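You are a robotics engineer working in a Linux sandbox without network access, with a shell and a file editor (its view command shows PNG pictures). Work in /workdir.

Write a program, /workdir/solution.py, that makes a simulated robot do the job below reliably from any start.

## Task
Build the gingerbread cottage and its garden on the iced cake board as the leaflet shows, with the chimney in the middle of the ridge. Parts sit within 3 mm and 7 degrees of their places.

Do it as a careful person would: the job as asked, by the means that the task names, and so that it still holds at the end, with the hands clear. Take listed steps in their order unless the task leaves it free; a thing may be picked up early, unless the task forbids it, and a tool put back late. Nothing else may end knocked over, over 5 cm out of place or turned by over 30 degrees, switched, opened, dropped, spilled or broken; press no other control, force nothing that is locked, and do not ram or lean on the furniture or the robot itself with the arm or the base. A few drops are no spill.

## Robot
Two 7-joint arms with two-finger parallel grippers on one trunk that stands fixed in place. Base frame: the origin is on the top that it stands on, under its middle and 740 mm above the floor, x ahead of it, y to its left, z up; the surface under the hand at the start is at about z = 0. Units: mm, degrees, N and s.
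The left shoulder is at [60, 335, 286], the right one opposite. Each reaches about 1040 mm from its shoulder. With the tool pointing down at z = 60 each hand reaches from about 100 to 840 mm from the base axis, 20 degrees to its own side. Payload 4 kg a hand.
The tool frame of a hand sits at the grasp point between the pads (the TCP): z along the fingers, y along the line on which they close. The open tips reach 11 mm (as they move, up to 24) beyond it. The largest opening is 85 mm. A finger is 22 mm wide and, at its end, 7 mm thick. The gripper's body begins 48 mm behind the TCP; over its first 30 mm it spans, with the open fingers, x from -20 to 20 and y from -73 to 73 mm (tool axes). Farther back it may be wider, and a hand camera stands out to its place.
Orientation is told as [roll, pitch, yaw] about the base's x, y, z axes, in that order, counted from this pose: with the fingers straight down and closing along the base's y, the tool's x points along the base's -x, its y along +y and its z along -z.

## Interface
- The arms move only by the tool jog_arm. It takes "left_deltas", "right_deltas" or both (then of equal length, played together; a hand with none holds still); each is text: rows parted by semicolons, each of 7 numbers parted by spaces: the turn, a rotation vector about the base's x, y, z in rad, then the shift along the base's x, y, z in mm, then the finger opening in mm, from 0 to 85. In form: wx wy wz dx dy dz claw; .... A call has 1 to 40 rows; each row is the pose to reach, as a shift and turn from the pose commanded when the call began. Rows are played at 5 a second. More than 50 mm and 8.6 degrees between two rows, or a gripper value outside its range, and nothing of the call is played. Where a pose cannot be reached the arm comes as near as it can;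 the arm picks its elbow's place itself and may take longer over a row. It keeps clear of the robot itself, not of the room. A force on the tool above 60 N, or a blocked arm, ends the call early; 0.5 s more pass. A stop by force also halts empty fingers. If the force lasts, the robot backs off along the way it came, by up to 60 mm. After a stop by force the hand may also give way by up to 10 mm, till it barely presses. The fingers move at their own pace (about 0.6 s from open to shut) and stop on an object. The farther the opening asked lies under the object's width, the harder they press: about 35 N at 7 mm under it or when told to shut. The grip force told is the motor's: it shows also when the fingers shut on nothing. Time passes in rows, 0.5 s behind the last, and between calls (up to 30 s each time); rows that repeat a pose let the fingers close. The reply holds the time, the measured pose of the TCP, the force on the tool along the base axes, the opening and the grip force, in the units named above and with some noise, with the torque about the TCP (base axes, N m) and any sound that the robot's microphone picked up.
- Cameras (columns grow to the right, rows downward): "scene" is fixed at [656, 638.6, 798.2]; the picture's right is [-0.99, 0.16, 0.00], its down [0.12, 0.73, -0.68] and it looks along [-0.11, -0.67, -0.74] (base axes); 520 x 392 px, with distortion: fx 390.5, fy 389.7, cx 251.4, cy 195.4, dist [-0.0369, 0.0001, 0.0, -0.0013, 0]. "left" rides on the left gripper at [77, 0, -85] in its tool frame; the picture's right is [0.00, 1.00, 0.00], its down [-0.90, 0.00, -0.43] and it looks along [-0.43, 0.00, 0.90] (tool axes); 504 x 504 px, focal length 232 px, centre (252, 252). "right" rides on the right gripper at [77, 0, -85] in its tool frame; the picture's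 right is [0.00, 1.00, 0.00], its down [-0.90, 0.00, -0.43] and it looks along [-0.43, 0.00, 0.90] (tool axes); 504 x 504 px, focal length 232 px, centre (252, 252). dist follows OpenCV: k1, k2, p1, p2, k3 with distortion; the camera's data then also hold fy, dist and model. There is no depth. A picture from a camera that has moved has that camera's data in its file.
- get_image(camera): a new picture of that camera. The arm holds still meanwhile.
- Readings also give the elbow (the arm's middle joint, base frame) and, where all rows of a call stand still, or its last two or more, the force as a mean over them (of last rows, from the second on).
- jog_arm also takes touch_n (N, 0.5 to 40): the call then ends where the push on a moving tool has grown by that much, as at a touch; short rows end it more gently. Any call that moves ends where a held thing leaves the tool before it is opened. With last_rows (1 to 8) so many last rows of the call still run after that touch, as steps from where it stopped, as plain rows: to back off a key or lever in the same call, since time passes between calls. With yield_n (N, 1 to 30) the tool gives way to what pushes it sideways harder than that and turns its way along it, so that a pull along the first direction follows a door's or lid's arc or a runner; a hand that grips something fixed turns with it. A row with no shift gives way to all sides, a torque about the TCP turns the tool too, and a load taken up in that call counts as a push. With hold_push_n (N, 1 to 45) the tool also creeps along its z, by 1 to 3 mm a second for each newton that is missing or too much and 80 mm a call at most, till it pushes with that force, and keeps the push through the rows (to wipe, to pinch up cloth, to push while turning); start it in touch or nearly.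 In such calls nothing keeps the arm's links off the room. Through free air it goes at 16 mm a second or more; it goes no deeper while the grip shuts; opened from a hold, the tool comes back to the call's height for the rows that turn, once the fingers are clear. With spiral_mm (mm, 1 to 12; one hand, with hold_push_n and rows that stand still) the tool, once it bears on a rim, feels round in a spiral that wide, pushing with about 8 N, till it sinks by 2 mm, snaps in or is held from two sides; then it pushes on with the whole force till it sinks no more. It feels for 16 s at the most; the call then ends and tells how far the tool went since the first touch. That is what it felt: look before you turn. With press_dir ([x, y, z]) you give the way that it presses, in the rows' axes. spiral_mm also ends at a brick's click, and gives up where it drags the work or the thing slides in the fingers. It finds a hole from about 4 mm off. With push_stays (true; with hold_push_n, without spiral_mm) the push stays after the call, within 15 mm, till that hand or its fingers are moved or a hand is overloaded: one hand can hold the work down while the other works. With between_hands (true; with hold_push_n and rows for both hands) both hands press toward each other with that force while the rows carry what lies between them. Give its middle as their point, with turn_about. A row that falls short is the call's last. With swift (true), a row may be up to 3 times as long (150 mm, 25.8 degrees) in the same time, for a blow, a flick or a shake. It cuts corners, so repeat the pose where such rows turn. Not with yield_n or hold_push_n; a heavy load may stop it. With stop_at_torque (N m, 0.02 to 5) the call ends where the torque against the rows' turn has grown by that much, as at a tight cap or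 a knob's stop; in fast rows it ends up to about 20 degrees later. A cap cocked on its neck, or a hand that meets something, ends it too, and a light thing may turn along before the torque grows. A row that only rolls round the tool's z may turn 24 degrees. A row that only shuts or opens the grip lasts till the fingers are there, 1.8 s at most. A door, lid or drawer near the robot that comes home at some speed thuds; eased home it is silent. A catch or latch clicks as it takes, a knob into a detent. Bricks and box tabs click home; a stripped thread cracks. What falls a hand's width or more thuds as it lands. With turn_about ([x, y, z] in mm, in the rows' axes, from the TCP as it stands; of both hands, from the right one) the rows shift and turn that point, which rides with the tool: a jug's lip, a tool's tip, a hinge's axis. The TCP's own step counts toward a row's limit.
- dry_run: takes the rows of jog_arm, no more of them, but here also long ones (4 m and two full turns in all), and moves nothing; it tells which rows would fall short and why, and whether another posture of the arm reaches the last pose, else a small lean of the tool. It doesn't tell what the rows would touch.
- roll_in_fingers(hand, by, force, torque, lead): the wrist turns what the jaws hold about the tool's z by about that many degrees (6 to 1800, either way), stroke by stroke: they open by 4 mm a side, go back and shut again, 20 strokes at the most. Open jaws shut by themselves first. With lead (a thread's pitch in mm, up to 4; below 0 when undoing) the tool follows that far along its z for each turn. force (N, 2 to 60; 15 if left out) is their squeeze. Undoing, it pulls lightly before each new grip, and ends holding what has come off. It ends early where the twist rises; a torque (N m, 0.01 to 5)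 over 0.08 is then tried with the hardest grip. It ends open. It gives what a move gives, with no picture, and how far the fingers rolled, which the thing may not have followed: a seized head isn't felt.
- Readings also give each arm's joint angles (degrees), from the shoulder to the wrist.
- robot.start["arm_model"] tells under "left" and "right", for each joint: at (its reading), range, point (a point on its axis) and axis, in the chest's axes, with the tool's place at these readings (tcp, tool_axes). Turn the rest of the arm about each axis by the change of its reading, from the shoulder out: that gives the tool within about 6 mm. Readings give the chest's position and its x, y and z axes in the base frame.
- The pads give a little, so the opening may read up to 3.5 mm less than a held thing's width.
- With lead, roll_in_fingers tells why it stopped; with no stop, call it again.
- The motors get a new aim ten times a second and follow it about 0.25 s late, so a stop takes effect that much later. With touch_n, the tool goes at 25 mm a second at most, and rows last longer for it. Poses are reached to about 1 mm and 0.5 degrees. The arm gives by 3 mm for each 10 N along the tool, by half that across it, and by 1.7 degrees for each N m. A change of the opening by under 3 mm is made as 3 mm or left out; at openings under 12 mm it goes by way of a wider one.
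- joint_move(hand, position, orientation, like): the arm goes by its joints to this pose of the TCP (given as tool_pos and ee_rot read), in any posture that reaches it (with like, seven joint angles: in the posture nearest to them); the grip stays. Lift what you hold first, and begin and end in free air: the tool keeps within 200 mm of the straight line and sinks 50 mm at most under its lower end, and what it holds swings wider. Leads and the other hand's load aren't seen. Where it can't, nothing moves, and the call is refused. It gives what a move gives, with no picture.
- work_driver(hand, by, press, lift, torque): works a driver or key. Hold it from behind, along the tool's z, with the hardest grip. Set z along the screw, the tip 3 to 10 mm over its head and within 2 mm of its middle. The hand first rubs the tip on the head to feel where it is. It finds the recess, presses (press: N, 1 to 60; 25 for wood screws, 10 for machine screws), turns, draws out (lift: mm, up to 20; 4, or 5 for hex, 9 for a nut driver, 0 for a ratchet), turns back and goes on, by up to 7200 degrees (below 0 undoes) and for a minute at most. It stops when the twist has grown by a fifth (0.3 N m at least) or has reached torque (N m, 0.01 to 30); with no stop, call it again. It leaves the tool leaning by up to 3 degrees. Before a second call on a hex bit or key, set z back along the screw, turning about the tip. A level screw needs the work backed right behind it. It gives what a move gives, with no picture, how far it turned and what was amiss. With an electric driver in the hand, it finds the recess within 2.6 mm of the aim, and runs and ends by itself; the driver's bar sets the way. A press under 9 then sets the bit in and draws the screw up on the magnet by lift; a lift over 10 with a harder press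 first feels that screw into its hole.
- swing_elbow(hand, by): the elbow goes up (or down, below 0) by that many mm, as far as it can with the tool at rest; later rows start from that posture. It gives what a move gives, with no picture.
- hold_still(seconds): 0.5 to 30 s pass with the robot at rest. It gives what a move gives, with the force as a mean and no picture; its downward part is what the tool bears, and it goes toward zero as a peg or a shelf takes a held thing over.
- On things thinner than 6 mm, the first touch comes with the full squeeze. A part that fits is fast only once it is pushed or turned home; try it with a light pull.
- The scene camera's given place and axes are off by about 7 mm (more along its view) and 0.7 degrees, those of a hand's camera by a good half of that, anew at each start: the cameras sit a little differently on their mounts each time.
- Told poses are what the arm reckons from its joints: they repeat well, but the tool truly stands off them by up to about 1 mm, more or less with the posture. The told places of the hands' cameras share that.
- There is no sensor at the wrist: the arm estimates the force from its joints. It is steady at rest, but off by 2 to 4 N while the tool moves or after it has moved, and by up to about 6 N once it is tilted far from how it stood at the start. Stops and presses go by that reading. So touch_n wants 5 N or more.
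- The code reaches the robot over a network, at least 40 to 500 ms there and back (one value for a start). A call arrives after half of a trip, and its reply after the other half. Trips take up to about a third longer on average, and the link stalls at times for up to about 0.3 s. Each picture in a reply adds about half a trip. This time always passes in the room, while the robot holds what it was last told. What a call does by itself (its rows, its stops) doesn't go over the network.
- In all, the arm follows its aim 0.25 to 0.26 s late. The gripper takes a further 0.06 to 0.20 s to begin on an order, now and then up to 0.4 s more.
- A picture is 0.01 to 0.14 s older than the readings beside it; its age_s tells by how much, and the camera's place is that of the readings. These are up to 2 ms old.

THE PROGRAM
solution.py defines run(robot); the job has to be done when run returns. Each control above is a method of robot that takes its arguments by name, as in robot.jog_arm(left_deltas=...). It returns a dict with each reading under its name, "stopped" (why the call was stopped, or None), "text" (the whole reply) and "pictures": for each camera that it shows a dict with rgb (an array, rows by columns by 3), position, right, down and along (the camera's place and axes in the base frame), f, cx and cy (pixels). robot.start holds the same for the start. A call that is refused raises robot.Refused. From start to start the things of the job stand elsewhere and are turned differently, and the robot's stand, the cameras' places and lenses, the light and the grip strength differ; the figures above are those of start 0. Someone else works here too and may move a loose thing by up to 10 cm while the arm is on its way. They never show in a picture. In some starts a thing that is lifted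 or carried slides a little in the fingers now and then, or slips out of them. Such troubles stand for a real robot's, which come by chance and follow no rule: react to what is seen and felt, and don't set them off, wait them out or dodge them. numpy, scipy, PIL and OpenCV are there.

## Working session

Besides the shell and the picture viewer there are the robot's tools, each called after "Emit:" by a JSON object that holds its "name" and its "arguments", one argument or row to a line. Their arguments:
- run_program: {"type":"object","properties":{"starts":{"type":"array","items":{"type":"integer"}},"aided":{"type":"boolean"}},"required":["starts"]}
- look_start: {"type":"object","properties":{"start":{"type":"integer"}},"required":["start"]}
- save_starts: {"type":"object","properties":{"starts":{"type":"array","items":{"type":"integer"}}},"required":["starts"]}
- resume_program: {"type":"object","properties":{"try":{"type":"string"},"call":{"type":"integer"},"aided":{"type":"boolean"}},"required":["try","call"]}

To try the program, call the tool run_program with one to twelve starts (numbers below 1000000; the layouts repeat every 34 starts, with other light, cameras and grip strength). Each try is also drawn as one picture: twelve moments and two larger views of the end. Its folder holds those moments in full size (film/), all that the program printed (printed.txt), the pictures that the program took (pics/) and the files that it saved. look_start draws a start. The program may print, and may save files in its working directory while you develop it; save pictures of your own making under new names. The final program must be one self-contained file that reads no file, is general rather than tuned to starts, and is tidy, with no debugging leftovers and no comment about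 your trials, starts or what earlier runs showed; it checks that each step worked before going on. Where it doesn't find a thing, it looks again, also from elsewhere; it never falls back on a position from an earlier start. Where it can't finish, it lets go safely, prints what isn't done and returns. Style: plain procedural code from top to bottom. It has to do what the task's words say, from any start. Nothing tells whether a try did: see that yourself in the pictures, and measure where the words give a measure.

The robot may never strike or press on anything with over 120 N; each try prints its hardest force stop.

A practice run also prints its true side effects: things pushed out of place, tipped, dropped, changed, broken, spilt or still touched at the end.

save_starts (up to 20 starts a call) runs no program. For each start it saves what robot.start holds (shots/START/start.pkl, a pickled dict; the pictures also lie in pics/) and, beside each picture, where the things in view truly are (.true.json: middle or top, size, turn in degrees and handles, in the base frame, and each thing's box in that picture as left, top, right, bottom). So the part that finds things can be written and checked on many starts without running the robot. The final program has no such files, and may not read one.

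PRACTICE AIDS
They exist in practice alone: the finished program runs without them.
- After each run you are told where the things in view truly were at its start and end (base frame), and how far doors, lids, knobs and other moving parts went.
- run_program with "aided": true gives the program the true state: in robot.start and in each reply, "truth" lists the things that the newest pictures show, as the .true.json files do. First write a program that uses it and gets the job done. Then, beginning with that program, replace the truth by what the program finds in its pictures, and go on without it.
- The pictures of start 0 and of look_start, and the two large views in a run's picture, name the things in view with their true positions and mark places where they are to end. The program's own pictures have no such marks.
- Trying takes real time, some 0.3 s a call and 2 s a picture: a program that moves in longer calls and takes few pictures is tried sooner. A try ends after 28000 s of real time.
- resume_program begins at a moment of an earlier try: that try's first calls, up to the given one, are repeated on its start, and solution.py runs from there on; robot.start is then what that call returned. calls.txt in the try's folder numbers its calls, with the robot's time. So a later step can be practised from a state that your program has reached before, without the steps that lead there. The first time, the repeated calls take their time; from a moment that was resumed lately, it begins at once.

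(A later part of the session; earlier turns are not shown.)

Emit:
{"name": "run_program", "arguments": {
  "starts": [83,84,81,75,76,68,70,73,79,93],
  "aided": true
}}

```text
start 83: the program ran to its end; ended at 745 s after 310 calls; force stops 0; side effects: none; picture: runs/020_start83/film.png
truly, at the start (base frame, mm): iced cake board middle [548.0, 124.0, 20.0], turned -171.0 degrees; gingerbread side wall middle [517.0, -138.0, 38.0], turned 92.0 degrees; gingerbread side wall middle [502.0, 351.0, 38.0], turned 92.0 degrees; gingerbread door gable middle [387.0, -142.0, 66.0], turned 92.0 degrees; gingerbread window gable middle [372.0, 347.0, 66.0], turned 92.0 degrees; gingerbread roof slab middle [452.0, -140.0, 53.0], turned 92.0 degrees; gingerbread roof slab middle [437.0, 349.0, 53.0], turned 92.0 degrees; gingerbread lower tree half middle [568.0, 323.0, 42.0], turned 92.0 degrees; gingerbread upper tree half middle [565.0, 418.0, 52.0], turned 92.0 degrees; gingerbread tall sunflower middle [585.0, -236.0, 56.0], turned 92.0 degrees; gingerbread short sunflower middle [583.0, -166.0, 41.0], turned 92.0 degrees; gingerbread short sunflower middle [581.0, -96.0, 41.0], turned 92.0 degrees; gingerbread cat middle [650.0, -209.0, 36.0], turned 92.0 degrees; gingerbread fence middle [647.0, -114.0, 25.0], turned 92.0 degrees; gingerbread fence middle [633.0, 335.0, 25.0], turned 92.0 degrees; gingerbread chimney middle [708.0, 342.0, 16.0], turned -139.0 degrees
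truly, at the end (base frame, mm): iced cake board middle [548.0, 124.0, 20.0], turned -171.0 degrees; gingerbread side wall middle [517.0, 74.0, 52.0], turned 99.0 degrees; gingerbread side wall middle [596.0, 86.0, 52.0], turned 99.0 degrees; gingerbread door gable middle [549.0, 123.0, 80.0], turned -171.0 degrees; gingerbread window gable middle [563.0, 37.0, 80.0], turned -172.0 degrees; gingerbread roof slab middle [522.0, 75.0, 108.0], turned -81.0 degrees; gingerbread roof slab middle [589.0, 85.0, 108.0], turned 99.0 degrees; gingerbread lower tree half middle [568.0, 323.0, 42.0], turned 92.0 degrees; gingerbread upper tree half middle [565.0, 418.0, 52.0], turned 92.0 degrees; gingerbread tall sunflower middle [585.0, -236.0, 56.0], turned 92.0 degrees; gingerbread short sunflower middle [583.0, -166.0, 41.0], turned 92.0 degrees; gingerbread short sunflower middle [581.0, -96.0, 41.0], turned 92.0 degrees; gingerbread cat middle [650.0, -209.0, 36.0], turned 92.0 degrees; gingerbread fence middle [647.0, -114.0, 25.0], turned 92.0 degrees; gingerbread fence middle [633.0, 335.0, 25.0], turned 92.0 degrees; gingerbread chimney middle [662.0, 392.0, 29.0], turned 25.0 degrees
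Stopped: the chimney could not be found. Not in place: chimney, lower tree half, upper tree half, tall sunflower, short sunflower, short sunflower, cat, fence, fence.

start 84: the program ran to its end; ended at 1015 s after 501 calls; force stops 0; side effects: none; picture: runs/020_start84/film.png
truly, at the start (base frame, mm): iced cake board middle [508.0, -24.0, 20.0], turned 10.0 degrees; gingerbread side wall middle [511.0, -259.0, 38.0], turned 90.0 degrees; gingerbread side wall middle [511.0, 231.0, 38.0], turned 90.0 degrees; gingerbread door gable middle [381.0, -259.0, 66.0], turned 90.0 degrees; gingerbread window gable middle [381.0, 231.0, 66.0], turned 90.0 degrees; gingerbread roof slab middle [446.0, -259.0, 53.0], turned 90.0 degrees; gingerbread roof slab middle [446.0, 231.0, 53.0], turned 90.0 degrees; gingerbread lower tree half middle [576.0, 201.0, 42.0], turned 90.0 degrees; gingerbread upper tree half middle [576.0, 296.0, 52.0], turned 90.0 degrees; gingerbread tall sunflower middle [576.0, -359.0, 56.0], turned 90.0 degrees; gingerbread short sunflower middle [576.0, -289.0, 41.0], turned 90.0 degrees; gingerbread short sunflower middle [576.0, -219.0, 41.0], turned 90.0 degrees; gingerbread cat middle [641.0, -334.0, 36.0], turned 90.0 degrees; gingerbread fence middle [641.0, -239.0, 25.0], turned 90.0 degrees; gingerbread fence middle [641.0, 211.0, 25.0], turned 90.0 degrees; gingerbread chimney middle [686.0, 454.0, 16.0], turned -98.0 degrees
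truly, at the end (base frame, mm): iced cake board middle [508.0, -24.0, 20.0], turned 10.0 degrees; gingerbread side wall middle [539.0, 27.0, 52.0], turned 100.0 degrees; gingerbread side wall middle [461.0, 13.0, 52.0], turned 100.0 degrees; gingerbread door gable middle [507.0, -24.0, 80.0], turned 10.0 degrees; gingerbread window gable middle [492.0, 63.0, 80.0], turned 10.0 degrees; gingerbread roof slab middle [533.0, 26.0, 108.0], turned 100.0 degrees; gingerbread roof slab middle [466.0, 14.0, 108.0], turned -80.0 degrees; gingerbread lower tree half middle [604.0, 54.0, 56.0], turned -170.0 degrees; gingerbread upper tree half middle [604.0, 54.0, 66.0], turned 100.0 degrees; gingerbread tall sunflower middle [384.0, 35.0, 70.0], turned 10.0 degrees; gingerbread short sunflower middle [398.0, -44.0, 55.0], turned -170.0 degrees; gingerbread short sunflower middle [624.0, -34.0, 55.0], turned -170.0 degrees; gingerbread cat middle [471.0, -82.0, 50.0], turned 10.0 degrees; gingerbread fence middle [443.0, -136.0, 39.0], turned -169.0 degrees; gingerbread fence middle [609.0, -106.0, 39.0], turned 10.0 degrees; gingerbread chimney middle [499.0, 21.0, 155.0], turned -170.0 degrees

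start 81: the program ran to its end; ended at 786 s after 330 calls; force stops 0; side effects: none; picture: runs/020_start81/film.png
truly, at the start (base frame, mm): iced cake board middle [455.0, -8.0, 20.0], turned 92.0 degrees; gingerbread side wall middle [467.0, -252.0, 38.0], turned 92.0 degrees; gingerbread side wall middle [452.0, 237.0, 38.0], turned 92.0 degrees; gingerbread door gable middle [337.0, -256.0, 66.0], turned 92.0 degrees; gingerbread window gable middle [322.0, 234.0, 66.0], turned 92.0 degrees; gingerbread roof slab middle [402.0, -254.0, 53.0], turned 92.0 degrees; gingerbread roof slab middle [387.0, 235.0, 53.0], turned 92.0 degrees; gingerbread lower tree half middle [518.0, 209.0, 42.0], turned 92.0 degrees; gingerbread upper tree half middle [515.0, 304.0, 52.0], turned 92.0 degrees; gingerbread tall sunflower middle [535.0, -350.0, 56.0], turned 92.0 degrees; gingerbread short sunflower middle [533.0, -280.0, 41.0], turned 92.0 degrees; gingerbread short sunflower middle [531.0, -211.0, 41.0], turned 92.0 degrees; gingerbread cat middle [599.0, -324.0, 36.0], turned 92.0 degrees; gingerbread fence middle [596.0, -229.0, 25.0], turned 92.0 degrees; gingerbread fence middle [583.0, 221.0, 25.0], turned 92.0 degrees; gingerbread chimney middle [653.0, 322.0, 16.0], turned 139.0 degrees
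truly, at the end (base frame, mm): iced cake board middle [455.0, -8.0, 20.0], turned 92.0 degrees; gingerbread side wall middle [409.0, 30.0, 52.0], turned -178.0 degrees; gingerbread side wall middle [410.0, -50.0, 52.0], turned -178.0 degrees; gingerbread door gable middle [453.0, -9.0, 80.0], turned 91.0 degrees; gingerbread window gable middle [366.0, -12.0, 80.0], turned 91.0 degrees; gingerbread roof slab middle [409.0, 24.0, 108.0], turned -178.0 degrees; gingerbread roof slab middle [410.0, -44.0, 108.0], turned 2.0 degrees; gingerbread lower tree half middle [518.0, 209.0, 42.0], turned 92.0 degrees; gingerbread upper tree half middle [515.0, 304.0, 52.0], turned 92.0 degrees; gingerbread tall sunflower middle [535.0, -350.0, 56.0], turned 92.0 degrees; gingerbread short sunflower middle [533.0, -280.0, 41.0], turned 92.0 degrees; gingerbread short sunflower middle [531.0, -211.0, 41.0], turned 92.0 degrees; gingerbread cat middle [599.0, -324.0, 36.0], turned 92.0 degrees; gingerbread fence middle [596.0, -229.0, 25.0], turned 92.0 degrees; gingerbread fence middle [583.0, 221.0, 25.0], turned 92.0 degrees; gingerbread chimney middle [652.0, 321.0, 16.0], turned 139.0 degrees
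Stopped: row 1 steps farther than a row can; nothing moved. Not in place: chimney, lower tree half, upper tree half, tall sunflower, short sunflower, short sunflower, cat, fence, fence.

start 75: the program ran to its end; ended at 744 s after 356 calls; force stops 0; side effects: none; picture: runs/020_start75/film.png
truly, at the start (base frame, mm): iced cake board middle [496.0, 35.0, 20.0], turned 90.0 degrees; gingerbread side wall middle [501.0, -210.0, 38.0], turned 90.0 degrees; gingerbread side wall middle [501.0, 280.0, 38.0], turned 90.0 degrees; gingerbread door gable middle [371.0, -210.0, 66.0], turned 90.0 degrees; gingerbread window gable middle [371.0, 280.0, 66.0], turned 90.0 degrees; gingerbread roof slab middle [436.0, -210.0, 53.0], turned 90.0 degrees; gingerbread roof slab middle [436.0, 280.0, 53.0], turned 90.0 degrees; gingerbread lower tree half middle [566.0, 250.0, 42.0], turned 90.0 degrees; gingerbread upper tree half middle [566.0, 345.0, 52.0], turned 90.0 degrees; gingerbread tall sunflower middle [566.0, -310.0, 56.0], turned 90.0 degrees; gingerbread short sunflower middle [566.0, -240.0, 41.0], turned 90.0 degrees; gingerbread short sunflower middle [566.0, -170.0, 41.0], turned 90.0 degrees; gingerbread cat middle [631.0, -285.0, 36.0], turned 90.0 degrees; gingerbread fence middle [631.0, -190.0, 25.0], turned 90.0 degrees; gingerbread fence middle [631.0, 260.0, 25.0], turned 90.0 degrees; gingerbread chimney middle [704.0, 84.0, 16.0], turned 40.0 degrees
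truly, at the end (base frame, mm): iced cake board middle [496.0, 35.0, 20.0], turned 90.0 degrees; gingerbread side wall middle [450.0, 75.0, 52.0], turned 0.0 degrees; gingerbread side wall middle [451.0, -5.0, 52.0], turned -180.0 degrees; gingerbread door gable middle [494.0, 36.0, 80.0], turned 90.0 degrees; gingerbread window gable middle [406.0, 35.0, 80.0], turned 91.0 degrees; gingerbread roof slab middle [450.0, 69.0, 108.0], turned -180.0 degrees; gingerbread roof slab middle [450.0, 2.0, 108.0], turned 0.0 degrees; gingerbread lower tree half middle [436.0, 143.0, 56.0], turned -90.0 degrees; gingerbread upper tree half middle [437.0, 142.0, 66.0], turned -180.0 degrees; gingerbread tall sunflower middle [416.0, -77.0, 70.0], turned 90.0 degrees; gingerbread short sunflower middle [495.0, -77.0, 55.0], turned 90.0 degrees; gingerbread short sunflower middle [526.0, 147.0, 55.0], turned -90.0 degrees; gingerbread cat middle [546.0, -14.0, 50.0], turned 90.0 degrees; gingerbread fence middle [594.0, -50.0, 39.0], turned 90.0 degrees; gingerbread fence middle [593.0, 120.0, 39.0], turned 90.0 degrees; gingerbread chimney middle [451.0, 36.0, 155.0], turned 90.0 degrees

start 76: the program ran to its end; ended at 471 s after 241 calls; force stops 0; side effects: none; picture: runs/020_start76/film.png
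truly, at the start (base frame, mm): iced cake board middle [456.0, 21.0, 20.0], turned 44.0 degrees; gingerbread side wall middle [282.0, -151.0, 38.0], turned 44.0 degrees; gingerbread side wall middle [637.0, 186.0, 38.0], turned 44.0 degrees; gingerbread door gable middle [192.0, -57.0, 66.0], turned 44.0 degrees; gingerbread window gable middle [548.0, 281.0, 66.0], turned 44.0 degrees; gingerbread roof slab middle [237.0, -104.0, 53.0], turned 44.0 degrees; gingerbread roof slab middle [592.0, 233.0, 53.0], turned 44.0 degrees; gingerbread lower tree half middle [660.0, 118.0, 42.0], turned 44.0 degrees; gingerbread upper tree half middle [729.0, 184.0, 52.0], turned 44.0 degrees; gingerbread tall sunflower middle [254.0, -267.0, 56.0], turned 44.0 degrees; gingerbread short sunflower middle [305.0, -219.0, 41.0], turned 44.0 degrees; gingerbread short sunflower middle [356.0, -171.0, 41.0], turned 44.0 degrees; gingerbread cat middle [317.0, -297.0, 36.0], turned 44.0 degrees; gingerbread fence middle [386.0, -232.0, 25.0], turned 44.0 degrees; gingerbread fence middle [712.0, 78.0, 25.0], turned 44.0 degrees; gingerbread chimney middle [498.0, 338.0, 16.0], turned 139.0 degrees
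truly, at the end (base frame, mm): iced cake board middle [456.0, 21.0, 20.0], turned 44.0 degrees; gingerbread side wall middle [454.0, 80.0, 52.0], turned 133.0 degrees; gingerbread side wall middle [396.0, 25.0, 52.0], turned -47.0 degrees; gingerbread door gable middle [455.0, 20.0, 80.0], turned 44.0 degrees; gingerbread window gable middle [395.0, 85.0, 80.0], turned 43.0 degrees; gingerbread roof slab middle [449.0, 76.0, 108.0], turned 133.0 degrees; gingerbread roof slab middle [401.0, 29.0, 108.0], turned -47.0 degrees; gingerbread lower tree half middle [660.0, 118.0, 42.0], turned 44.0 degrees; gingerbread upper tree half middle [729.0, 184.0, 52.0], turned 44.0 degrees; gingerbread tall sunflower middle [254.0, -267.0, 56.0], turned 44.0 degrees; gingerbread short sunflower middle [305.0, -219.0, 41.0], turned 44.0 degrees; gingerbread short sunflower middle [356.0, -171.0, 41.0], turned 44.0 degrees; gingerbread cat middle [317.0, -297.0, 36.0], turned 44.0 degrees; gingerbread fence middle [386.0, -232.0, 25.0], turned 44.0 degrees; gingerbread fence middle [712.0, 78.0, 25.0], turned 44.0 degrees; gingerbread chimney middle [671.0, 357.0, 25.0], turned 76.0 degrees
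Stopped: row 1 steps farther than a row can; nothing moved. Not in place: chimney, lower tree half, upper tree half, tall sunflower, short sunflower, short sunflower, cat, fence, fence.

start 68: the program ran to its end; ended at 395 s after 189 calls; force stops 0; side effects: none; picture: runs/020_start68/film.png
truly, at the start (base frame, mm): iced cake board middle [546.0, 35.0, 20.0], turned -93.0 degrees; gingerbread side wall middle [509.0, -204.0, 38.0], turned 91.0 degrees; gingerbread side wall middle [502.0, 286.0, 38.0], turned 91.0 degrees; gingerbread door gable middle [379.0, -206.0, 66.0], turned 91.0 degrees; gingerbread window gable middle [372.0, 284.0, 66.0], turned 91.0 degrees; gingerbread roof slab middle [444.0, -205.0, 53.0], turned 91.0 degrees; gingerbread roof slab middle [437.0, 285.0, 53.0], turned 91.0 degrees; gingerbread lower tree half middle [568.0, 257.0, 42.0], turned 91.0 degrees; gingerbread upper tree half middle [566.0, 352.0, 52.0], turned 91.0 degrees; gingerbread tall sunflower middle [576.0, -303.0, 56.0], turned 91.0 degrees; gingerbread short sunflower middle [575.0, -233.0, 41.0], turned 91.0 degrees; gingerbread short sunflower middle [574.0, -163.0, 41.0], turned 91.0 degrees; gingerbread cat middle [640.0, -277.0, 36.0], turned 91.0 degrees; gingerbread fence middle [639.0, -182.0, 25.0], turned 91.0 degrees; gingerbread fence middle [633.0, 268.0, 25.0], turned 91.0 degrees; gingerbread chimney middle [674.0, 322.0, 29.0], turned -75.0 degrees
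truly, at the end (base frame, mm): iced cake board middle [546.0, 35.0, 20.0], turned -93.0 degrees; gingerbread side wall middle [593.0, 73.0, 52.0], turned 177.0 degrees; gingerbread door gable middle [548.0, 36.0, 80.0], turned 87.0 degrees; gingerbread window gable middle [636.0, 31.0, 80.0], turned -93.0 degrees; gingerbread roof slab middle [594.0, 67.0, 108.0], turned 177.0 degrees; gingerbread roof slab middle [590.0, -1.0, 108.0], turned -3.0 degrees; gingerbread lower tree half middle [568.0, 257.0, 42.0], turned 91.0 degrees; gingerbread upper tree half middle [566.0, 352.0, 52.0], turned 91.0 degrees; gingerbread tall sunflower middle [576.0, -303.0, 56.0], turned 91.0 degrees; gingerbread short sunflower middle [575.0, -233.0, 41.0], turned 91.0 degrees; gingerbread short sunflower middle [574.0, -163.0, 41.0], turned 91.0 degrees; gingerbread cat middle [640.0, -277.0, 36.0], turned 91.0 degrees; gingerbread fence middle [639.0, -182.0, 25.0], turned 91.0 degrees; gingerbread fence middle [633.0, 268.0, 25.0], turned 91.0 degrees; gingerbread chimney middle [674.0, 323.0, 29.0], turned -75.0 degrees; sponge middle [365.0, 705.0, 156.0]
Stopped: row 1 steps farther than a row can; nothing moved. Not in place: chimney, lower tree half, upper tree half, tall sunflower, short sunflower, short sunflower, cat, fence, fence.

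start 70: the program ran to its end; ended at 365 s after 187 calls; force stops 0; side effects: none; picture: runs/020_start70/film.png
truly, at the start (base frame, mm): iced cake board middle [507.0, -63.0, 20.0], turned 91.0 degrees; gingerbread side wall middle [514.0, -308.0, 38.0], turned 91.0 degrees; gingerbread side wall middle [509.0, 182.0, 38.0], turned 91.0 degrees; gingerbread door gable middle [384.0, -309.0, 66.0], turned 91.0 degrees; gingerbread window gable middle [379.0, 181.0, 66.0], turned 91.0 degrees; gingerbread roof slab middle [449.0, -309.0, 53.0], turned 91.0 degrees; gingerbread roof slab middle [444.0, 181.0, 53.0], turned 91.0 degrees; gingerbread lower tree half middle [574.0, 153.0, 42.0], turned 91.0 degrees; gingerbread upper tree half middle [573.0, 248.0, 52.0], turned 91.0 degrees; gingerbread tall sunflower middle [580.0, -407.0, 56.0], turned 91.0 degrees; gingerbread short sunflower middle [580.0, -337.0, 41.0], turned 91.0 degrees; gingerbread short sunflower middle [579.0, -267.0, 41.0], turned 91.0 degrees; gingerbread cat middle [645.0, -381.0, 36.0], turned 91.0 degrees; gingerbread fence middle [644.0, -286.0, 25.0], turned 91.0 degrees; gingerbread fence middle [639.0, 164.0, 25.0], turned 91.0 degrees; gingerbread chimney middle [660.0, 314.0, 29.0], turned 145.0 degrees
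truly, at the end (base frame, mm): iced cake board middle [507.0, -63.0, 20.0], turned 91.0 degrees; gingerbread side wall middle [461.0, -23.0, 52.0], turned 1.0 degrees; gingerbread side wall middle [462.0, -103.0, 52.0], turned -179.0 degrees; gingerbread door gable middle [505.0, -62.0, 80.0], turned 91.0 degrees; gingerbread window gable middle [418.0, -65.0, 80.0], turned 91.0 degrees; gingerbread roof slab middle [462.0, -30.0, 108.0], turned -178.0 degrees; gingerbread roof slab middle [461.0, -97.0, 108.0], turned 2.0 degrees; gingerbread lower tree half middle [574.0, 153.0, 42.0], turned 91.0 degrees; gingerbread upper tree half middle [573.0, 248.0, 52.0], turned 91.0 degrees; gingerbread tall sunflower middle [580.0, -407.0, 56.0], turned 91.0 degrees; gingerbread short sunflower middle [580.0, -337.0, 41.0], turned 91.0 degrees; gingerbread short sunflower middle [579.0, -267.0, 41.0], turned 91.0 degrees; gingerbread cat middle [645.0, -381.0, 36.0], turned 91.0 degrees; gingerbread fence middle [644.0, -286.0, 25.0], turned 91.0 degrees; gingerbread fence middle [639.0, 164.0, 25.0], turned 91.0 degrees; gingerbread chimney middle [660.0, 313.0, 29.0], turned 145.0 degrees
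Stopped: row 1 steps farther than a row can; nothing moved. Not in place: chimney, lower tree half, upper tree half, tall sunflower, short sunflower, short sunflower, cat, fence, fence.

start 73: the program ran to its end; ended at 444 s after 190 calls; force stops 0; side effects: none; picture: runs/020_start73/film.png
truly, at the start (base frame, mm): iced cake board middle [549.0, -3.0, 20.0], turned -170.0 degrees; gingerbread side wall middle [505.0, -250.0, 38.0], turned 90.0 degrees; gingerbread side wall middle [505.0, 240.0, 38.0], turned 90.0 degrees; gingerbread door gable middle [375.0, -250.0, 66.0], turned 90.0 degrees; gingerbread window gable middle [375.0, 240.0, 66.0], turned 90.0 degrees; gingerbread roof slab middle [440.0, -250.0, 53.0], turned 90.0 degrees; gingerbread roof slab middle [440.0, 240.0, 53.0], turned 90.0 degrees; gingerbread lower tree half middle [570.0, 210.0, 42.0], turned 90.0 degrees; gingerbread upper tree half middle [570.0, 305.0, 52.0], turned 90.0 degrees; gingerbread tall sunflower middle [570.0, -350.0, 56.0], turned 90.0 degrees; gingerbread short sunflower middle [570.0, -280.0, 41.0], turned 90.0 degrees; gingerbread short sunflower middle [570.0, -210.0, 41.0], turned 90.0 degrees; gingerbread cat middle [635.0, -325.0, 36.0], turned 90.0 degrees; gingerbread fence middle [635.0, -230.0, 25.0], turned 90.0 degrees; gingerbread fence middle [635.0, 220.0, 25.0], turned 90.0 degrees; gingerbread chimney middle [662.0, 393.0, 29.0], turned 83.0 degrees
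truly, at the end (base frame, mm): iced cake board middle [549.0, -3.0, 20.0], turned -170.0 degrees; gingerbread side wall middle [517.0, -54.0, 52.0], turned -81.0 degrees; gingerbread side wall middle [596.0, -41.0, 52.0], turned 99.0 degrees; gingerbread door gable middle [550.0, -4.0, 80.0], turned 9.0 degrees; gingerbread window gable middle [563.0, -91.0, 80.0], turned 10.0 degrees; gingerbread roof slab middle [523.0, -53.0, 108.0], turned -81.0 degrees; gingerbread roof slab middle [590.0, -42.0, 108.0], turned 99.0 degrees; gingerbread lower tree half middle [570.0, 210.0, 42.0], turned 90.0 degrees; gingerbread upper tree half middle [570.0, 305.0, 52.0], turned 90.0 degrees; gingerbread tall sunflower middle [570.0, -350.0, 56.0], turned 90.0 degrees; gingerbread short sunflower middle [570.0, -280.0, 41.0], turned 90.0 degrees; gingerbread short sunflower middle [570.0, -210.0, 41.0], turned 90.0 degrees; gingerbread cat middle [635.0, -325.0, 36.0], turned 90.0 degrees; gingerbread fence middle [635.0, -230.0, 25.0], turned 90.0 degrees; gingerbread fence middle [635.0, 220.0, 25.0], turned 90.0 degrees; gingerbread chimney middle [662.0, 393.0, 29.0], turned 83.0 degrees
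Stopped: row 1 steps farther than a row can; nothing moved. Not in place: chimney, lower tree half, upper tree half, tall sunflower, short sunflower, short sunflower, cat, fence, fence.

start 79: the program ran to its end; ended at 376 s after 193 calls; force stops 0; side effects: none; picture: runs/020_start79/film.png
truly, at the start (base frame, mm): iced cake board middle [518.0, -2.0, 20.0], turned 89.0 degrees; gingerbread side wall middle [519.0, -247.0, 38.0], turned 89.0 degrees; gingerbread side wall middle [526.0, 243.0, 38.0], turned 89.0 degrees; gingerbread door gable middle [389.0, -245.0, 66.0], turned 89.0 degrees; gingerbread window gable middle [396.0, 245.0, 66.0], turned 89.0 degrees; gingerbread roof slab middle [454.0, -246.0, 53.0], turned 89.0 degrees; gingerbread roof slab middle [461.0, 244.0, 53.0], turned 89.0 degrees; gingerbread lower tree half middle [591.0, 212.0, 42.0], turned 89.0 degrees; gingerbread upper tree half middle [592.0, 307.0, 52.0], turned 89.0 degrees; gingerbread tall sunflower middle [583.0, -348.0, 56.0], turned 89.0 degrees; gingerbread short sunflower middle [584.0, -278.0, 41.0], turned 89.0 degrees; gingerbread short sunflower middle [585.0, -208.0, 41.0], turned 89.0 degrees; gingerbread cat middle [648.0, -324.0, 36.0], turned 89.0 degrees; gingerbread fence middle [650.0, -229.0, 25.0], turned 89.0 degrees; gingerbread fence middle [656.0, 221.0, 25.0], turned 89.0 degrees; gingerbread chimney middle [688.0, 206.0, 29.0], turned -116.0 degrees
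truly, at the end (base frame, mm): iced cake board middle [518.0, -2.0, 20.0], turned 89.0 degrees; gingerbread side wall middle [474.0, 39.0, 52.0], turned -1.0 degrees; gingerbread side wall middle [472.0, -41.0, 52.0], turned 179.0 degrees; gingerbread door gable middle [517.0, -1.0, 80.0], turned 89.0 degrees; gingerbread window gable middle [429.0, 0.0, 80.0], turned 89.0 degrees; gingerbread roof slab middle [474.0, 33.0, 108.0], turned 179.0 degrees; gingerbread roof slab middle [472.0, -35.0, 108.0], turned -1.0 degrees; gingerbread lower tree half middle [591.0, 212.0, 42.0], turned 89.0 degrees; gingerbread upper tree half middle [592.0, 307.0, 52.0], turned 89.0 degrees; gingerbread tall sunflower middle [583.0, -348.0, 56.0], turned 89.0 degrees; gingerbread short sunflower middle [584.0, -278.0, 41.0], turned 89.0 degrees; gingerbread short sunflower middle [585.0, -208.0, 41.0], turned 89.0 degrees; gingerbread cat middle [648.0, -324.0, 36.0], turned 89.0 degrees; gingerbread fence middle [650.0, -229.0, 25.0], turned 89.0 degrees; gingerbread fence middle [656.0, 221.0, 25.0], turned 89.0 degrees; gingerbread chimney middle [689.0, 205.0, 29.0], turned -116.0 degrees
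Stopped: row 1 steps farther than a row can; nothing moved. Not in place: chimney, lower tree half, upper tree half, tall sunflower, short sunflower, short sunflower, cat, fence, fence.

start 93: the program ran to its end; ended at 392 s after 189 calls; force stops 0; side effects: none; picture: runs/020_start93/film.png
truly, at the start (base frame, mm): iced cake board middle [492.0, -67.0, 20.0], turned 90.0 degrees; gingerbread side wall middle [497.0, -312.0, 38.0], turned 90.0 degrees; gingerbread side wall middle [498.0, 178.0, 38.0], turned 90.0 degrees; gingerbread door gable middle [367.0, -312.0, 66.0], turned 90.0 degrees; gingerbread window gable middle [368.0, 178.0, 66.0], turned 90.0 degrees; gingerbread roof slab middle [432.0, -312.0, 53.0], turned 90.0 degrees; gingerbread roof slab middle [433.0, 178.0, 53.0], turned 90.0 degrees; gingerbread lower tree half middle [563.0, 148.0, 42.0], turned 90.0 degrees; gingerbread upper tree half middle [563.0, 243.0, 52.0], turned 90.0 degrees; gingerbread tall sunflower middle [562.0, -412.0, 56.0], turned 90.0 degrees; gingerbread short sunflower middle [562.0, -342.0, 41.0], turned 90.0 degrees; gingerbread short sunflower middle [562.0, -272.0, 41.0], turned 90.0 degrees; gingerbread cat middle [627.0, -387.0, 36.0], turned 90.0 degrees; gingerbread fence middle [627.0, -292.0, 25.0], turned 90.0 degrees; gingerbread fence middle [628.0, 158.0, 25.0], turned 90.0 degrees; gingerbread chimney middle [649.0, -4.0, 29.0], turned -51.0 degrees
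truly, at the end (base frame, mm): iced cake board middle [492.0, -67.0, 20.0], turned 90.0 degrees; gingerbread side wall middle [448.0, -27.0, 52.0], turned 0.0 degrees; gingerbread side wall middle [447.0, -107.0, 52.0], turned 180.0 degrees; gingerbread door gable middle [492.0, -67.0, 80.0], turned 90.0 degrees; gingerbread window gable middle [403.0, -67.0, 80.0], turned 90.0 degrees; gingerbread roof slab middle [448.0, -33.0, 108.0], turned -180.0 degrees; gingerbread roof slab middle [447.0, -101.0, 108.0], turned 0.0 degrees; gingerbread lower tree half middle [563.0, 148.0, 42.0], turned 90.0 degrees; gingerbread upper tree half middle [563.0, 243.0, 52.0], turned 90.0 degrees; gingerbread tall sunflower middle [562.0, -412.0, 56.0], turned 90.0 degrees; gingerbread short sunflower middle [562.0, -342.0, 41.0], turned 90.0 degrees; gingerbread short sunflower middle [562.0, -272.0, 41.0], turned 90.0 degrees; gingerbread cat middle [627.0, -387.0, 36.0], turned 90.0 degrees; gingerbread fence middle [627.0, -292.0, 25.0], turned 90.0 degrees; gingerbread fence middle [628.0, 158.0, 25.0], turned 90.0 degrees; gingerbread chimney middle [649.0, -3.0, 29.0], turned -50.0 degrees
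Stopped: row 1 steps farther than a row can; nothing moved. Not in place: chimney, lower tree half, upper tree half, tall sunflower, short sunflower, short sunflower, cat, fence, fence.
```

```bash
cd /workdir && ls && ls runs | tail -15 && wc -l src/*.py && cat src/z_dev.py && cat build.sh
```

```text
brief.py
build.sh
camlib.py
check.py
dev.py
head.py
lib_truth.py
pics
runs
shots
show.py
solution.py
src
start0
tmp
019_start50
019_start52
019_start56
019_start63
019_start64
020_start68
020_start70
020_start73
020_start75
020_start76
020_start79
020_start81
020_start83
020_start84
020_start93
   45 src/a_geometry.py
  180 src/b_model.py
  239 src/c_vision.py
  171 src/d_motion.py
  220 src/e_find.py
   89 src/f_plan.py
  265 src/g_task.py
   97 src/z_dev.py
 1306 total


# ================================================================ DEV HARNESS
import pickle, time, traceback, sys
LOG = open('log.txt', 'w')
REC = dict(views=[], fits=[], truth=[], calls=[])
DEV = dict(job=None, calls=0, t0=time.time())
np.set_printoptions(precision=2, suppress=True, linewidth=200)
def say(*a):
    print(DEV['calls'], *a, file=LOG, flush=True)
def nm(b):
    return b.get('kind') or ('board' if b['prisms'] is DEV['job']['board']['prisms'] else 'rack')
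def true_of(part):
    T = [t for t in DEV.get('truth', []) if part['kind'].split()[-1] in t['name'] and part['kind'].split()[0] in t['name']]
    c = middle_of(part)[:3, 3]
    if not T: return 'unseen'
    t = min(T, key=lambda t: norm(t['centre'] - c))
    e = (t['centre'] - c) @ part['pose'][:3, :3]
    return 'true-est %s yaw %.0f tilt %s' % (e.round(1), (t['yaw'] - heading(part['pose']) + 90) % 180 - 90, t['tilt'])
class Proxy:
    def __init__(s, r): s.r = r; s.start = r.start; s.Refused = r.Refused
    def __getattr__(s, n):
        def f(**k):
            DEV['calls'] += 1
            try: r = getattr(s.r, n)(**k)
            except s.r.Refused as e:
                say('REFUSED', n, e); raise
            REC['calls'].append((DEV['calls'], n, {a: b for a, b in r.items() if a not in ('pictures', 'truth', 'text')}))
            if 'truth' in r:
                DEV['truth'] = r['truth']; REC['truth'].append((DEV['calls'], r['truth']))
            if r.get('stopped'): say('  STOPPED', n, r['stopped'], r.get('left_force'), r.get('right_force'))
            if r.get('heard'): say('  HEARD', r['heard'])
            if n == 'joint_move':
                h = k['hand']; say('  swing', h, 'like', np.round(k['like']), 'got', np.round(np.subtract(r[h + '_joint angles'], k['like'])), 'ODD' if abs(np.subtract(r[h + '_joint angles'], k['like'])).max() > 30 else '')
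            if n == 'jog_arm':
                for h in HANDS:
                    j = r[h + '_joint angles']
                    if h + '_deltas' in k and (j[1] < 6 or max(abs(j[0]), abs(j[2]), abs(j[4]), abs(j[6])) > 170 or abs(j[5]) > 115): say('  JOINTS', h, j)
                    if h + '_deltas' in k and DEV['job'] and any(p['on'] == h for p in DEV['job']['parts']) and r[h + '_grasp_force'] < 1.5: say('  LOWGRIP', r[h + '_grasp_force'], r[h + '_finger_gap'])
            return r
        return f
def hook(name, show):
    f = globals()[name]
    def g(*a, **k):
        r = f(*a, **k); show(r, *a, **k); return r
    globals()[name] = g
def slim(b): return {k: v for k, v in b.items() if k not in ('prisms', 'plan')} | dict(name=nm(b))
def on_look(v, job, cam):
    v['id'] = len(REC['views'])
    REC['views'].append(dict(call=DEV['calls'], cam=cam, view={k: x for k, x in v.items() if k not in ('hues', 'hands')}, tools={h: job[h]['aim'] for h in HANDS},
        gaps={h: job['reply'][h + '_finger_gap'] for h in HANDS}, bodies=[slim(b) for b in [job['rack'], job['board']] + job['parts']], truth=DEV.get('truth')))
def on_fit(r, view, bodies, others, frame, slack, reaches=None):
    REC['fits'].append(dict(view=view.get('id'), bodies=[slim(b) for b in bodies], others=[slim(b) for b in others], frame=frame, slack=slack, reaches=reaches, change=r[0], match=r[1]))
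    b = bodies[0]
    say('  fit', len(REC['fits']) - 1, 'v', view.get('id'), nm(b), 'm %.2f' % r[1], untwist(inv(frame) @ r[0] @ frame), true_of(dict(b, pose=r[0] @ b['pose'])) if 'kind' in b else '')
def on_plan(r, job, parts, base, goals, heights):
    if job is DEV['job']: say('PLAN', parts[0]['kind'], r and (r['hand'], base, 'tilt %.0f w %s cost %.0f' % (np.degrees(np.arccos(-r['grip'][2, 2])), r['width'], r['cost'])), 't', job['reply']['t'], 'real %.0f' % (time.time() - DEV['t0']))
def on_watch(r, job, plan):
    p = plan['part']
    say('  watch', r, 'slid', untwist(inv(plan['taken']) @ p['held']), 'off', untwist(inv(seat_of(job, plan)) @ p['pose']), 'aside %.1f' % (inv(job[plan['base']]['pose'] @ plan['goal']) @ seat_of(job, plan))[0, 3], true_of(p), 'F', job['reply'][plan['hand'] + '_grasp_force'])
def on_stands(r, job, part, place):
    e = [untwist(inv(middle_of(dict(part, pose=job['board']['pose'] @ place @ f))) @ middle_of(part)) for f in (np.eye(4), HALF)]
    say('  stands', r, min(e, key=norm), true_of(part))
hook('start_job', lambda j, r: DEV.update(job=j))
hook('look', on_look); hook('fit', on_fit); hook('make_plan', on_plan); hook('watch', on_watch); hook('stands_at', on_stands)
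hook('scan', lambda r, v, p, o, f, s: r[1] > 2 and say('  SCAN', p['kind'], 'gain %.1f' % r[1], untwist(inv(f) @ r[0] @ f)[[0, 2, 4]]))
hook('search', lambda r, *a, **k: say('  SEARCH', r[:2, 3], round(heading(r))))
hook('calibrate', lambda r, job, h: say('CALIB', h, untwist(job[h]['correction']), job[h]['gains']))
hook('spot_chimney', lambda r, job, v, *a: say('  spot', 'yes' if r else 'no', middle_of(job['chimney'])[:3, 3], true_of(job['chimney']) if r else ''))
hook('squeeze', lambda r, job, h, w: say('  squeeze', r, round(job[h]['opening'], 2), job['reply'][h + '_finger_gap'], job['reply'][h + '_grasp_force']))
for _n in ('take', 'put', 'hover', 'lower', 'inspect', 'set_back'):
    hook(_n, lambda r, *a, _n=_n: say(' ' + _n.upper(), r))
REHEARSE_DROP = True
real_hover = hover
def hover(job, plan):
    hand, part = plan['hand'], plan['part']
    if REHEARSE_DROP and part['kind'] == 'chimney' and not DEV.get('dropped'):
        DEV['dropped'] = True
        a = job[hand]['aim']; b = seat_of(job, plan) @ inv(part['held'])
        share = np.random.default_rng(int(abs(a[0, 3]) * 1000)).uniform(0.1, 0.75)
        b = shift(*((b[:3, 3] - a[:3, 3]) * (share, share, 0) + (0, 0, 45))) @ a
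        way = route(job, hand, a, b)
        play(job, hand, [p for p in way if p[2, 3] >= b[2, 3]])
        set_fingers(job, hand, plan['width'] + 7)
        say('NOTE rehearsed drop at', job[hand]['aim'][:3, 3], 'share %.2f' % share)
        return False
    return real_hover(job, plan)
real_run = run
def run(robot):
    try: real_run(Proxy(robot))
    except Exception: say(traceback.format_exc())
    finally:
        say('END real %.0f' % (time.time() - DEV['t0']))
        for c in ('scene', 'left', 'right'):
            r = robot.get_image(camera=c)
            if 'truth' in r: REC['truth'].append((-1, r['truth']))
        pickle.dump(REC, open('rec.pkl', 'wb'))
#!/bin/sh
cd /workdir
if [ "$1" = final ]; then cat src/[a-y]_*.py > solution.py; else cat src/[a-z]_*.py > solution.py; fi
python3 -m py_compile solution.py && wc -l solution.py; rm -rf __pycache__
```

```bash
cd /workdir && cat src/g_task.py
```

```text
# ---------------------------------------------------------------- taking and placing

def top_of(body):
    return dots_of([body])[:, 2].max()


def squeeze(job, hand, width):
    """Shuts the fingers just enough for a light hold, for gingerbread breaks under a full one."""
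    unders = (0.5, 0.55, 0.6, 0.65, 0.7, 0.7, 0.75) if width == THICK else (0.3, 0.6, 0.9, 1.2, 1.5, 1.8, 2.2, 2.6)
    for under in unders:
        set_fingers(job, hand, width - under)
        if job['reply'][hand + '_grasp_force'] > (1.4 if under == unders[-1] else 2.2):
            return True
        set_fingers(job, hand, width + 7)
    return False


def take(job, plan):
    """Looks at the part from close by, grips it and lifts it, and tells whether that worked."""
    hand, part, grip = plan['hand'], plan['part'], plan['grip']
    job[hand]['opening'] = plan['width'] + 7
    planned = middle_of(part)
    rise = shift(z=top_of(part) + 50 - (part['pose'] @ grip)[2, 3])
    if not any(examine(job, hand, part, spot) for spot in vantages(job, hand, part, rise @ part['pose'] @ grip)[:3]):
        part['on'] = 'lost'
        return False
    if max(apart(planned, middle_of(part))) > 7 or not travel(job, hand, rise @ part['pose'] @ grip):
        return False
    if not glide(job, hand, part['pose'] @ grip, touch_n=10) or not squeeze(job, hand, plan['width']):
        glide(job, hand, rise @ job[hand]['aim'])
        return False
    view = look(job, hand)
    if part['on'] != 'table':
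        locate(job, part['on'], view)
    if part['on'] != 'board':
        part['rest'] = inv(job['rack']['pose']) @ part['pose']
    error = untwist(inv(part['pose'] @ grip) @ job[hand]['aim']) * (1, 0, 1, 0, 1, 0)
    part.update(on=hand, plan=plan, held=inv(grip @ twist(error)))
    plan['taken'] = part['held']
    glide(job, hand, shift(z=20) @ job[hand]['aim'], pace=8)
    return True


def holds(job, hand):
    return job['reply'][hand + '_grasp_force'] > 0.8


def watch(job, plan):
    """Finds the held part and the base below it in one view, and tells whether both are there."""
    hand, part = plan['hand'], plan['part']
    view = look(job, hand)
    tool = job[hand]['aim']
    between_pads = tool @ shift(z=10) @ turn(Y, np.degrees(np.arctan2(-tool[2, 0], -tool[2, 2])))
    located = locate(job, plan['base'], view)
    seen = refit(job, part, view, between_pads, (0.7, 0.7, 0.7, 2, 0.4, 0.7))
    part['held'] = inv(tool) @ part['pose']
    if located and roofing(plan):
        for gable in gables_of(job):
            change, match = fit(view, [gable], all_but(job, [gable]), gable['pose'] @ shift(z=30), (0.4, 0.6, 0.2, 0.6, 0.2, 0.6))
            move([gable] if match > 0.45 else [], change)
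    return located and seen


def roofing(plan):
    return plan['part']['kind'] == 'roof slab' and plan['base'] == 'board'


def gables_of(job):
    return [part for part in job['parts'] if 'gable' in part['kind']]


def seat_of(job, plan):
    """Where the held part is to be let go. A slab follows the gables' pegs, a little to one side after each miss."""
    seat = job[plan['base']]['pose'] @ plan['goal']
    if not roofing(plan):
        return seat
    pegs = [min(apply(inv(seat) @ gable['pose'], [(-61, 0, 58), (61, 0, 58)]), key=norm) for gable in gables_of(job)]
    return seat @ shift(np.mean(pegs, axis=0)[0] + (0, 1, -1, 0, 2, -2)[plan['part']['misses'] % 6])


def hover(job, plan):
    """Brings the held part over its seat and tells whether it hangs there steadily."""
    hand, part = plan['hand'], plan['part']
    above = shift(z=plan['heights'][0])
    for _ in range(5):
        travel(job, hand, above @ seat_of(job, plan) @ inv(part['held']))
        if not holds(job, hand):
            return False
        if watch(job, plan) and max(apart(above @ seat_of(job, plan), part['pose'])) < 3:
            return True
    return False


def slid(plan):
    """Whether the part has moved too far in the fingers to be set in precisely."""
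    x, _, z, _, tip, _ = abs(untwist(inv(plan['taken']) @ plan['part']['held']))
    return x > 2.5 or z > 3 or tip > 2 if roofing(plan) else x > 4 or z > 9 or tip > 3


def lower(job, plan):
    """Lowers the held part by stages and tells whether it went home without being pushed off its way.

    A slab that has found the pegs is drawn to the middle of its play in the last stage.
    A part that slips out this near its seat is left to the inspection."""
    hand, part, base = plan['hand'], plan['part'], job[plan['base']]
    foot = [(x, 0, 0) for x in dots_of([dict(part, pose=np.eye(4))])[:, 0].max() * np.array([-0.8, 0.8])]
    stages = [shift(z=height) @ inv(base['pose']) @ seat_of(job, plan) for height in plan['heights']]
    stages.append(shift(z=0.6 if roofing(plan) else 0.2) @ plan['goal'])
    tools = [base['pose'] @ stage @ inv(part['held']) for stage in stages]
    glide(job, hand, tools[0])
    free = job['reply'][hand + '_force'][2]
    for stage, tool in zip(stages[1:], tools[1:]):
        before = part['held']
        glide(job, hand, tool, pace=5, touch_n=9)
        if not holds(job, hand):
            break
        watch(job, plan)
        pushed = norm(apply(part['held'], foot) - apply(before, foot), axis=1).max()
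        off = norm(apply(part['pose'], foot) - apply(base['pose'] @ stage, foot), axis=1).max()
        borne = job['reply'][hand + '_force'][2] - free
        if off > 3.2 or roofing(plan) and (borne > 3.2 or pushed > 1.8 and tool is tools[1]):
            part['misses'] += 1
            glide(job, hand, shift(z=tools[0][2, 3] + 5 - job[hand]['aim'][2, 3]) @ job[hand]['aim'], pace=8)
            return False
    return True


def let_go(job, plan):
    """Opens the fingers and draws them off upward. A slab is first let down on to the gables."""
    hand, part = plan['hand'], plan['part']
    loose = part['kind'] == 'chimney' and plan['base'] == 'rack'
    part.update(on='table' if loose else plan['base'], pose=job[plan['base']]['pose'] @ plan['goal'])
    if roofing(plan):
        side = np.sign(plan['goal'][0, 3])
        edge = (0, THICK / 2, 88)
        sink = apply(job['board']['pose'] @ on_roof(side, 35), edge) - apply(part['pose'], edge)
        opening = 14 + max(norm(sink) / 4 - 1, 0)
        set_fingers(job, hand, opening)
        back = shift(*(-part['pose'][:3, 1] * (opening - THICK) / 2 + sink + 6 * part['pose'][:3, 2]))
        glide(job, hand, back @ job[hand]['aim'], pace=4)
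        glide(job, hand, shift(*(25 * part['pose'][:3, 2])) @ job[hand]['aim'], pace=4)
        part['pose'] = job['board']['pose'] @ on_roof(side)
    else:
        set_fingers(job, hand, plan['width'] + 7)
    tips = job[hand]['aim'][2, 3] - 30
    glide(job, hand, shift(z=max(top_of(part) + 15 - tips, 15)) @ job[hand]['aim'], pace=10)


def put(job, plan):
    """Sets the held part in and tells whether that worked. If not, the part goes back to where it rested."""
    hand, part = plan['hand'], plan['part']
    for _ in range(1 if roofing(plan) else 3):
        if not hover(job, plan) or slid(plan):
            break
        if lower(job, plan):
            let_go(job, plan)
            return True
    if holds(job, hand):
        set_back(job, plan)
    else:
        part['on'] = 'lost'
        set_fingers(job, hand, plan['width'] + 7)
    return False


def set_back(job, plan):
    """Sets the held part down where it rested, or else at another free place."""
    hand, part = plan['hand'], plan['part']

    def room(goal):
        tool = job['rack']['pose'] @ goal @ inv(part['held'])
        return min(room_at(job, hand, tool), clearance(carried(job, hand)[:1], [tool, shift(z=25) @ tool], scenery(job), 6))

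    stops = stops_for(job, dict(part, pose=job[plan['base']]['pose'] @ plan['goal']))
    plan = dict(plan, base='rack', heights=(18,), goal=max([part['rest']] + stops, key=room))
    hover(job, plan)
    if not lower(job, plan):
        hover(job, plan)
        glide(job, hand, seat_of(job, plan) @ inv(part['held']), pace=5, touch_n=9)
    let_go(job, plan)


def stands_at(job, part, place):
    """Whether the part is at its place. It cannot have sunk into what bears it, though it may seem so."""
    found = middle_of(part)
    for flip in (np.eye(4), HALF):
        wanted = middle_of(dict(part, pose=job['board']['pose'] @ place @ flip))
        x, y, z = found[:3, 3] - wanted[:3, 3]
        if norm((x, y, max(z, 0))) < 3 and apart(found, wanted)[1] < 5:
            return True
    return False


def inspect(job, plan, place):
    """Tells whether the part that was let go stands at its place."""
    hand, part = plan['hand'], plan['part']
    return any(examine(job, hand, part, spot) and stands_at(job, part, place) for spot in vantages(job, hand, part, job[hand]['aim'])[:3])


# ---------------------------------------------------------------- the job

def start_job(robot):
    rack, parts = rack_and_parts()
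    chimney = dict(kind='chimney', pose=shift(z=-500), prisms=CHIMNEY, on='lost', misses=0)
    job = dict(robot=robot, reply=robot.start, rack=rack, parts=parts + [chimney], chimney=chimney, shoulder={},
               board=dict(pose=np.eye(4), prisms=board_prisms()))
    for hand in HANDS:
        tool, lens = tool_pose(robot.start, hand), view_of(robot.start['pictures'][hand])
        job[hand] = dict(aim=tool, opening=14.0, parked=False, lens=lens, mount=inv(tool) @ lens['told'],
                         correction=np.eye(4), gains=1.0)
        job['shoulder'][hand] = np.add(robot.start['chest position'], robot.start['arm_model'][hand]['point'][1])
    return job


def find_things(job):
    """Finds the board and the rack, and how the cameras sit on the hands."""
    views = [view_of(picture) for picture in job['robot'].start['pictures'].values()]
    for hand in HANDS:
        park(job, hand)
    views.append(look(job, 'scene'))
    for base in ('board', 'rack'):
        level(job, base)
        move(group(job, base), seek(job, base, views))
    for hand in ('right', 'left'):
        calibrate(job, hand)
    travel(job, 'left', job['rack']['pose'] @ shift(130, 200, 200) @ QUARTER @ DOWN)
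    view = look(job, 'left')
    move(group(job, 'rack'), seek(job, 'rack', [view], 30))
    if not locate(job, 'rack', view):
        raise RuntimeError('the parts could not be found')


def build(job, kind, place):
    """Does one step of the leaflet, with new tries where it fails."""
    parts = [part for part in job['parts'] if part['kind'] == kind and part['on'] != 'board']
    goals, heights = goals_of(kind, place), heights_of(kind)
    for _ in range(12):
        if kind == 'chimney' and parts[0]['on'] == 'lost':
            survey(job)
        if any(part['on'] == 'lost' for part in parts):
            break
        plan = make_plan(job, parts, 'board', goals, heights) or plan_by_way_of_rack(job, parts[0], goals, heights)
        if not plan:
            break
        parts = [plan['part']]
        if take(job, plan) and put(job, plan) and plan['base'] == 'board' and inspect(job, plan, place):
            return
    raise RuntimeError('the %s is not in its place' % kind)


def run(robot):
    job, steps = start_job(robot), list(STEPS)
    try:
        find_things(job)
        while steps:
            build(job, *steps[0])
            steps.pop(0)
    except (RuntimeError, robot.Refused) as trouble:
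        print('Stopped: %s. Not in place: %s.' % (trouble, ', '.join(kind for kind, _ in steps)))
    for hand in HANDS:
        for part in held_by(job, hand):
            set_back(job, part['plan'])
        park(job, hand)
```

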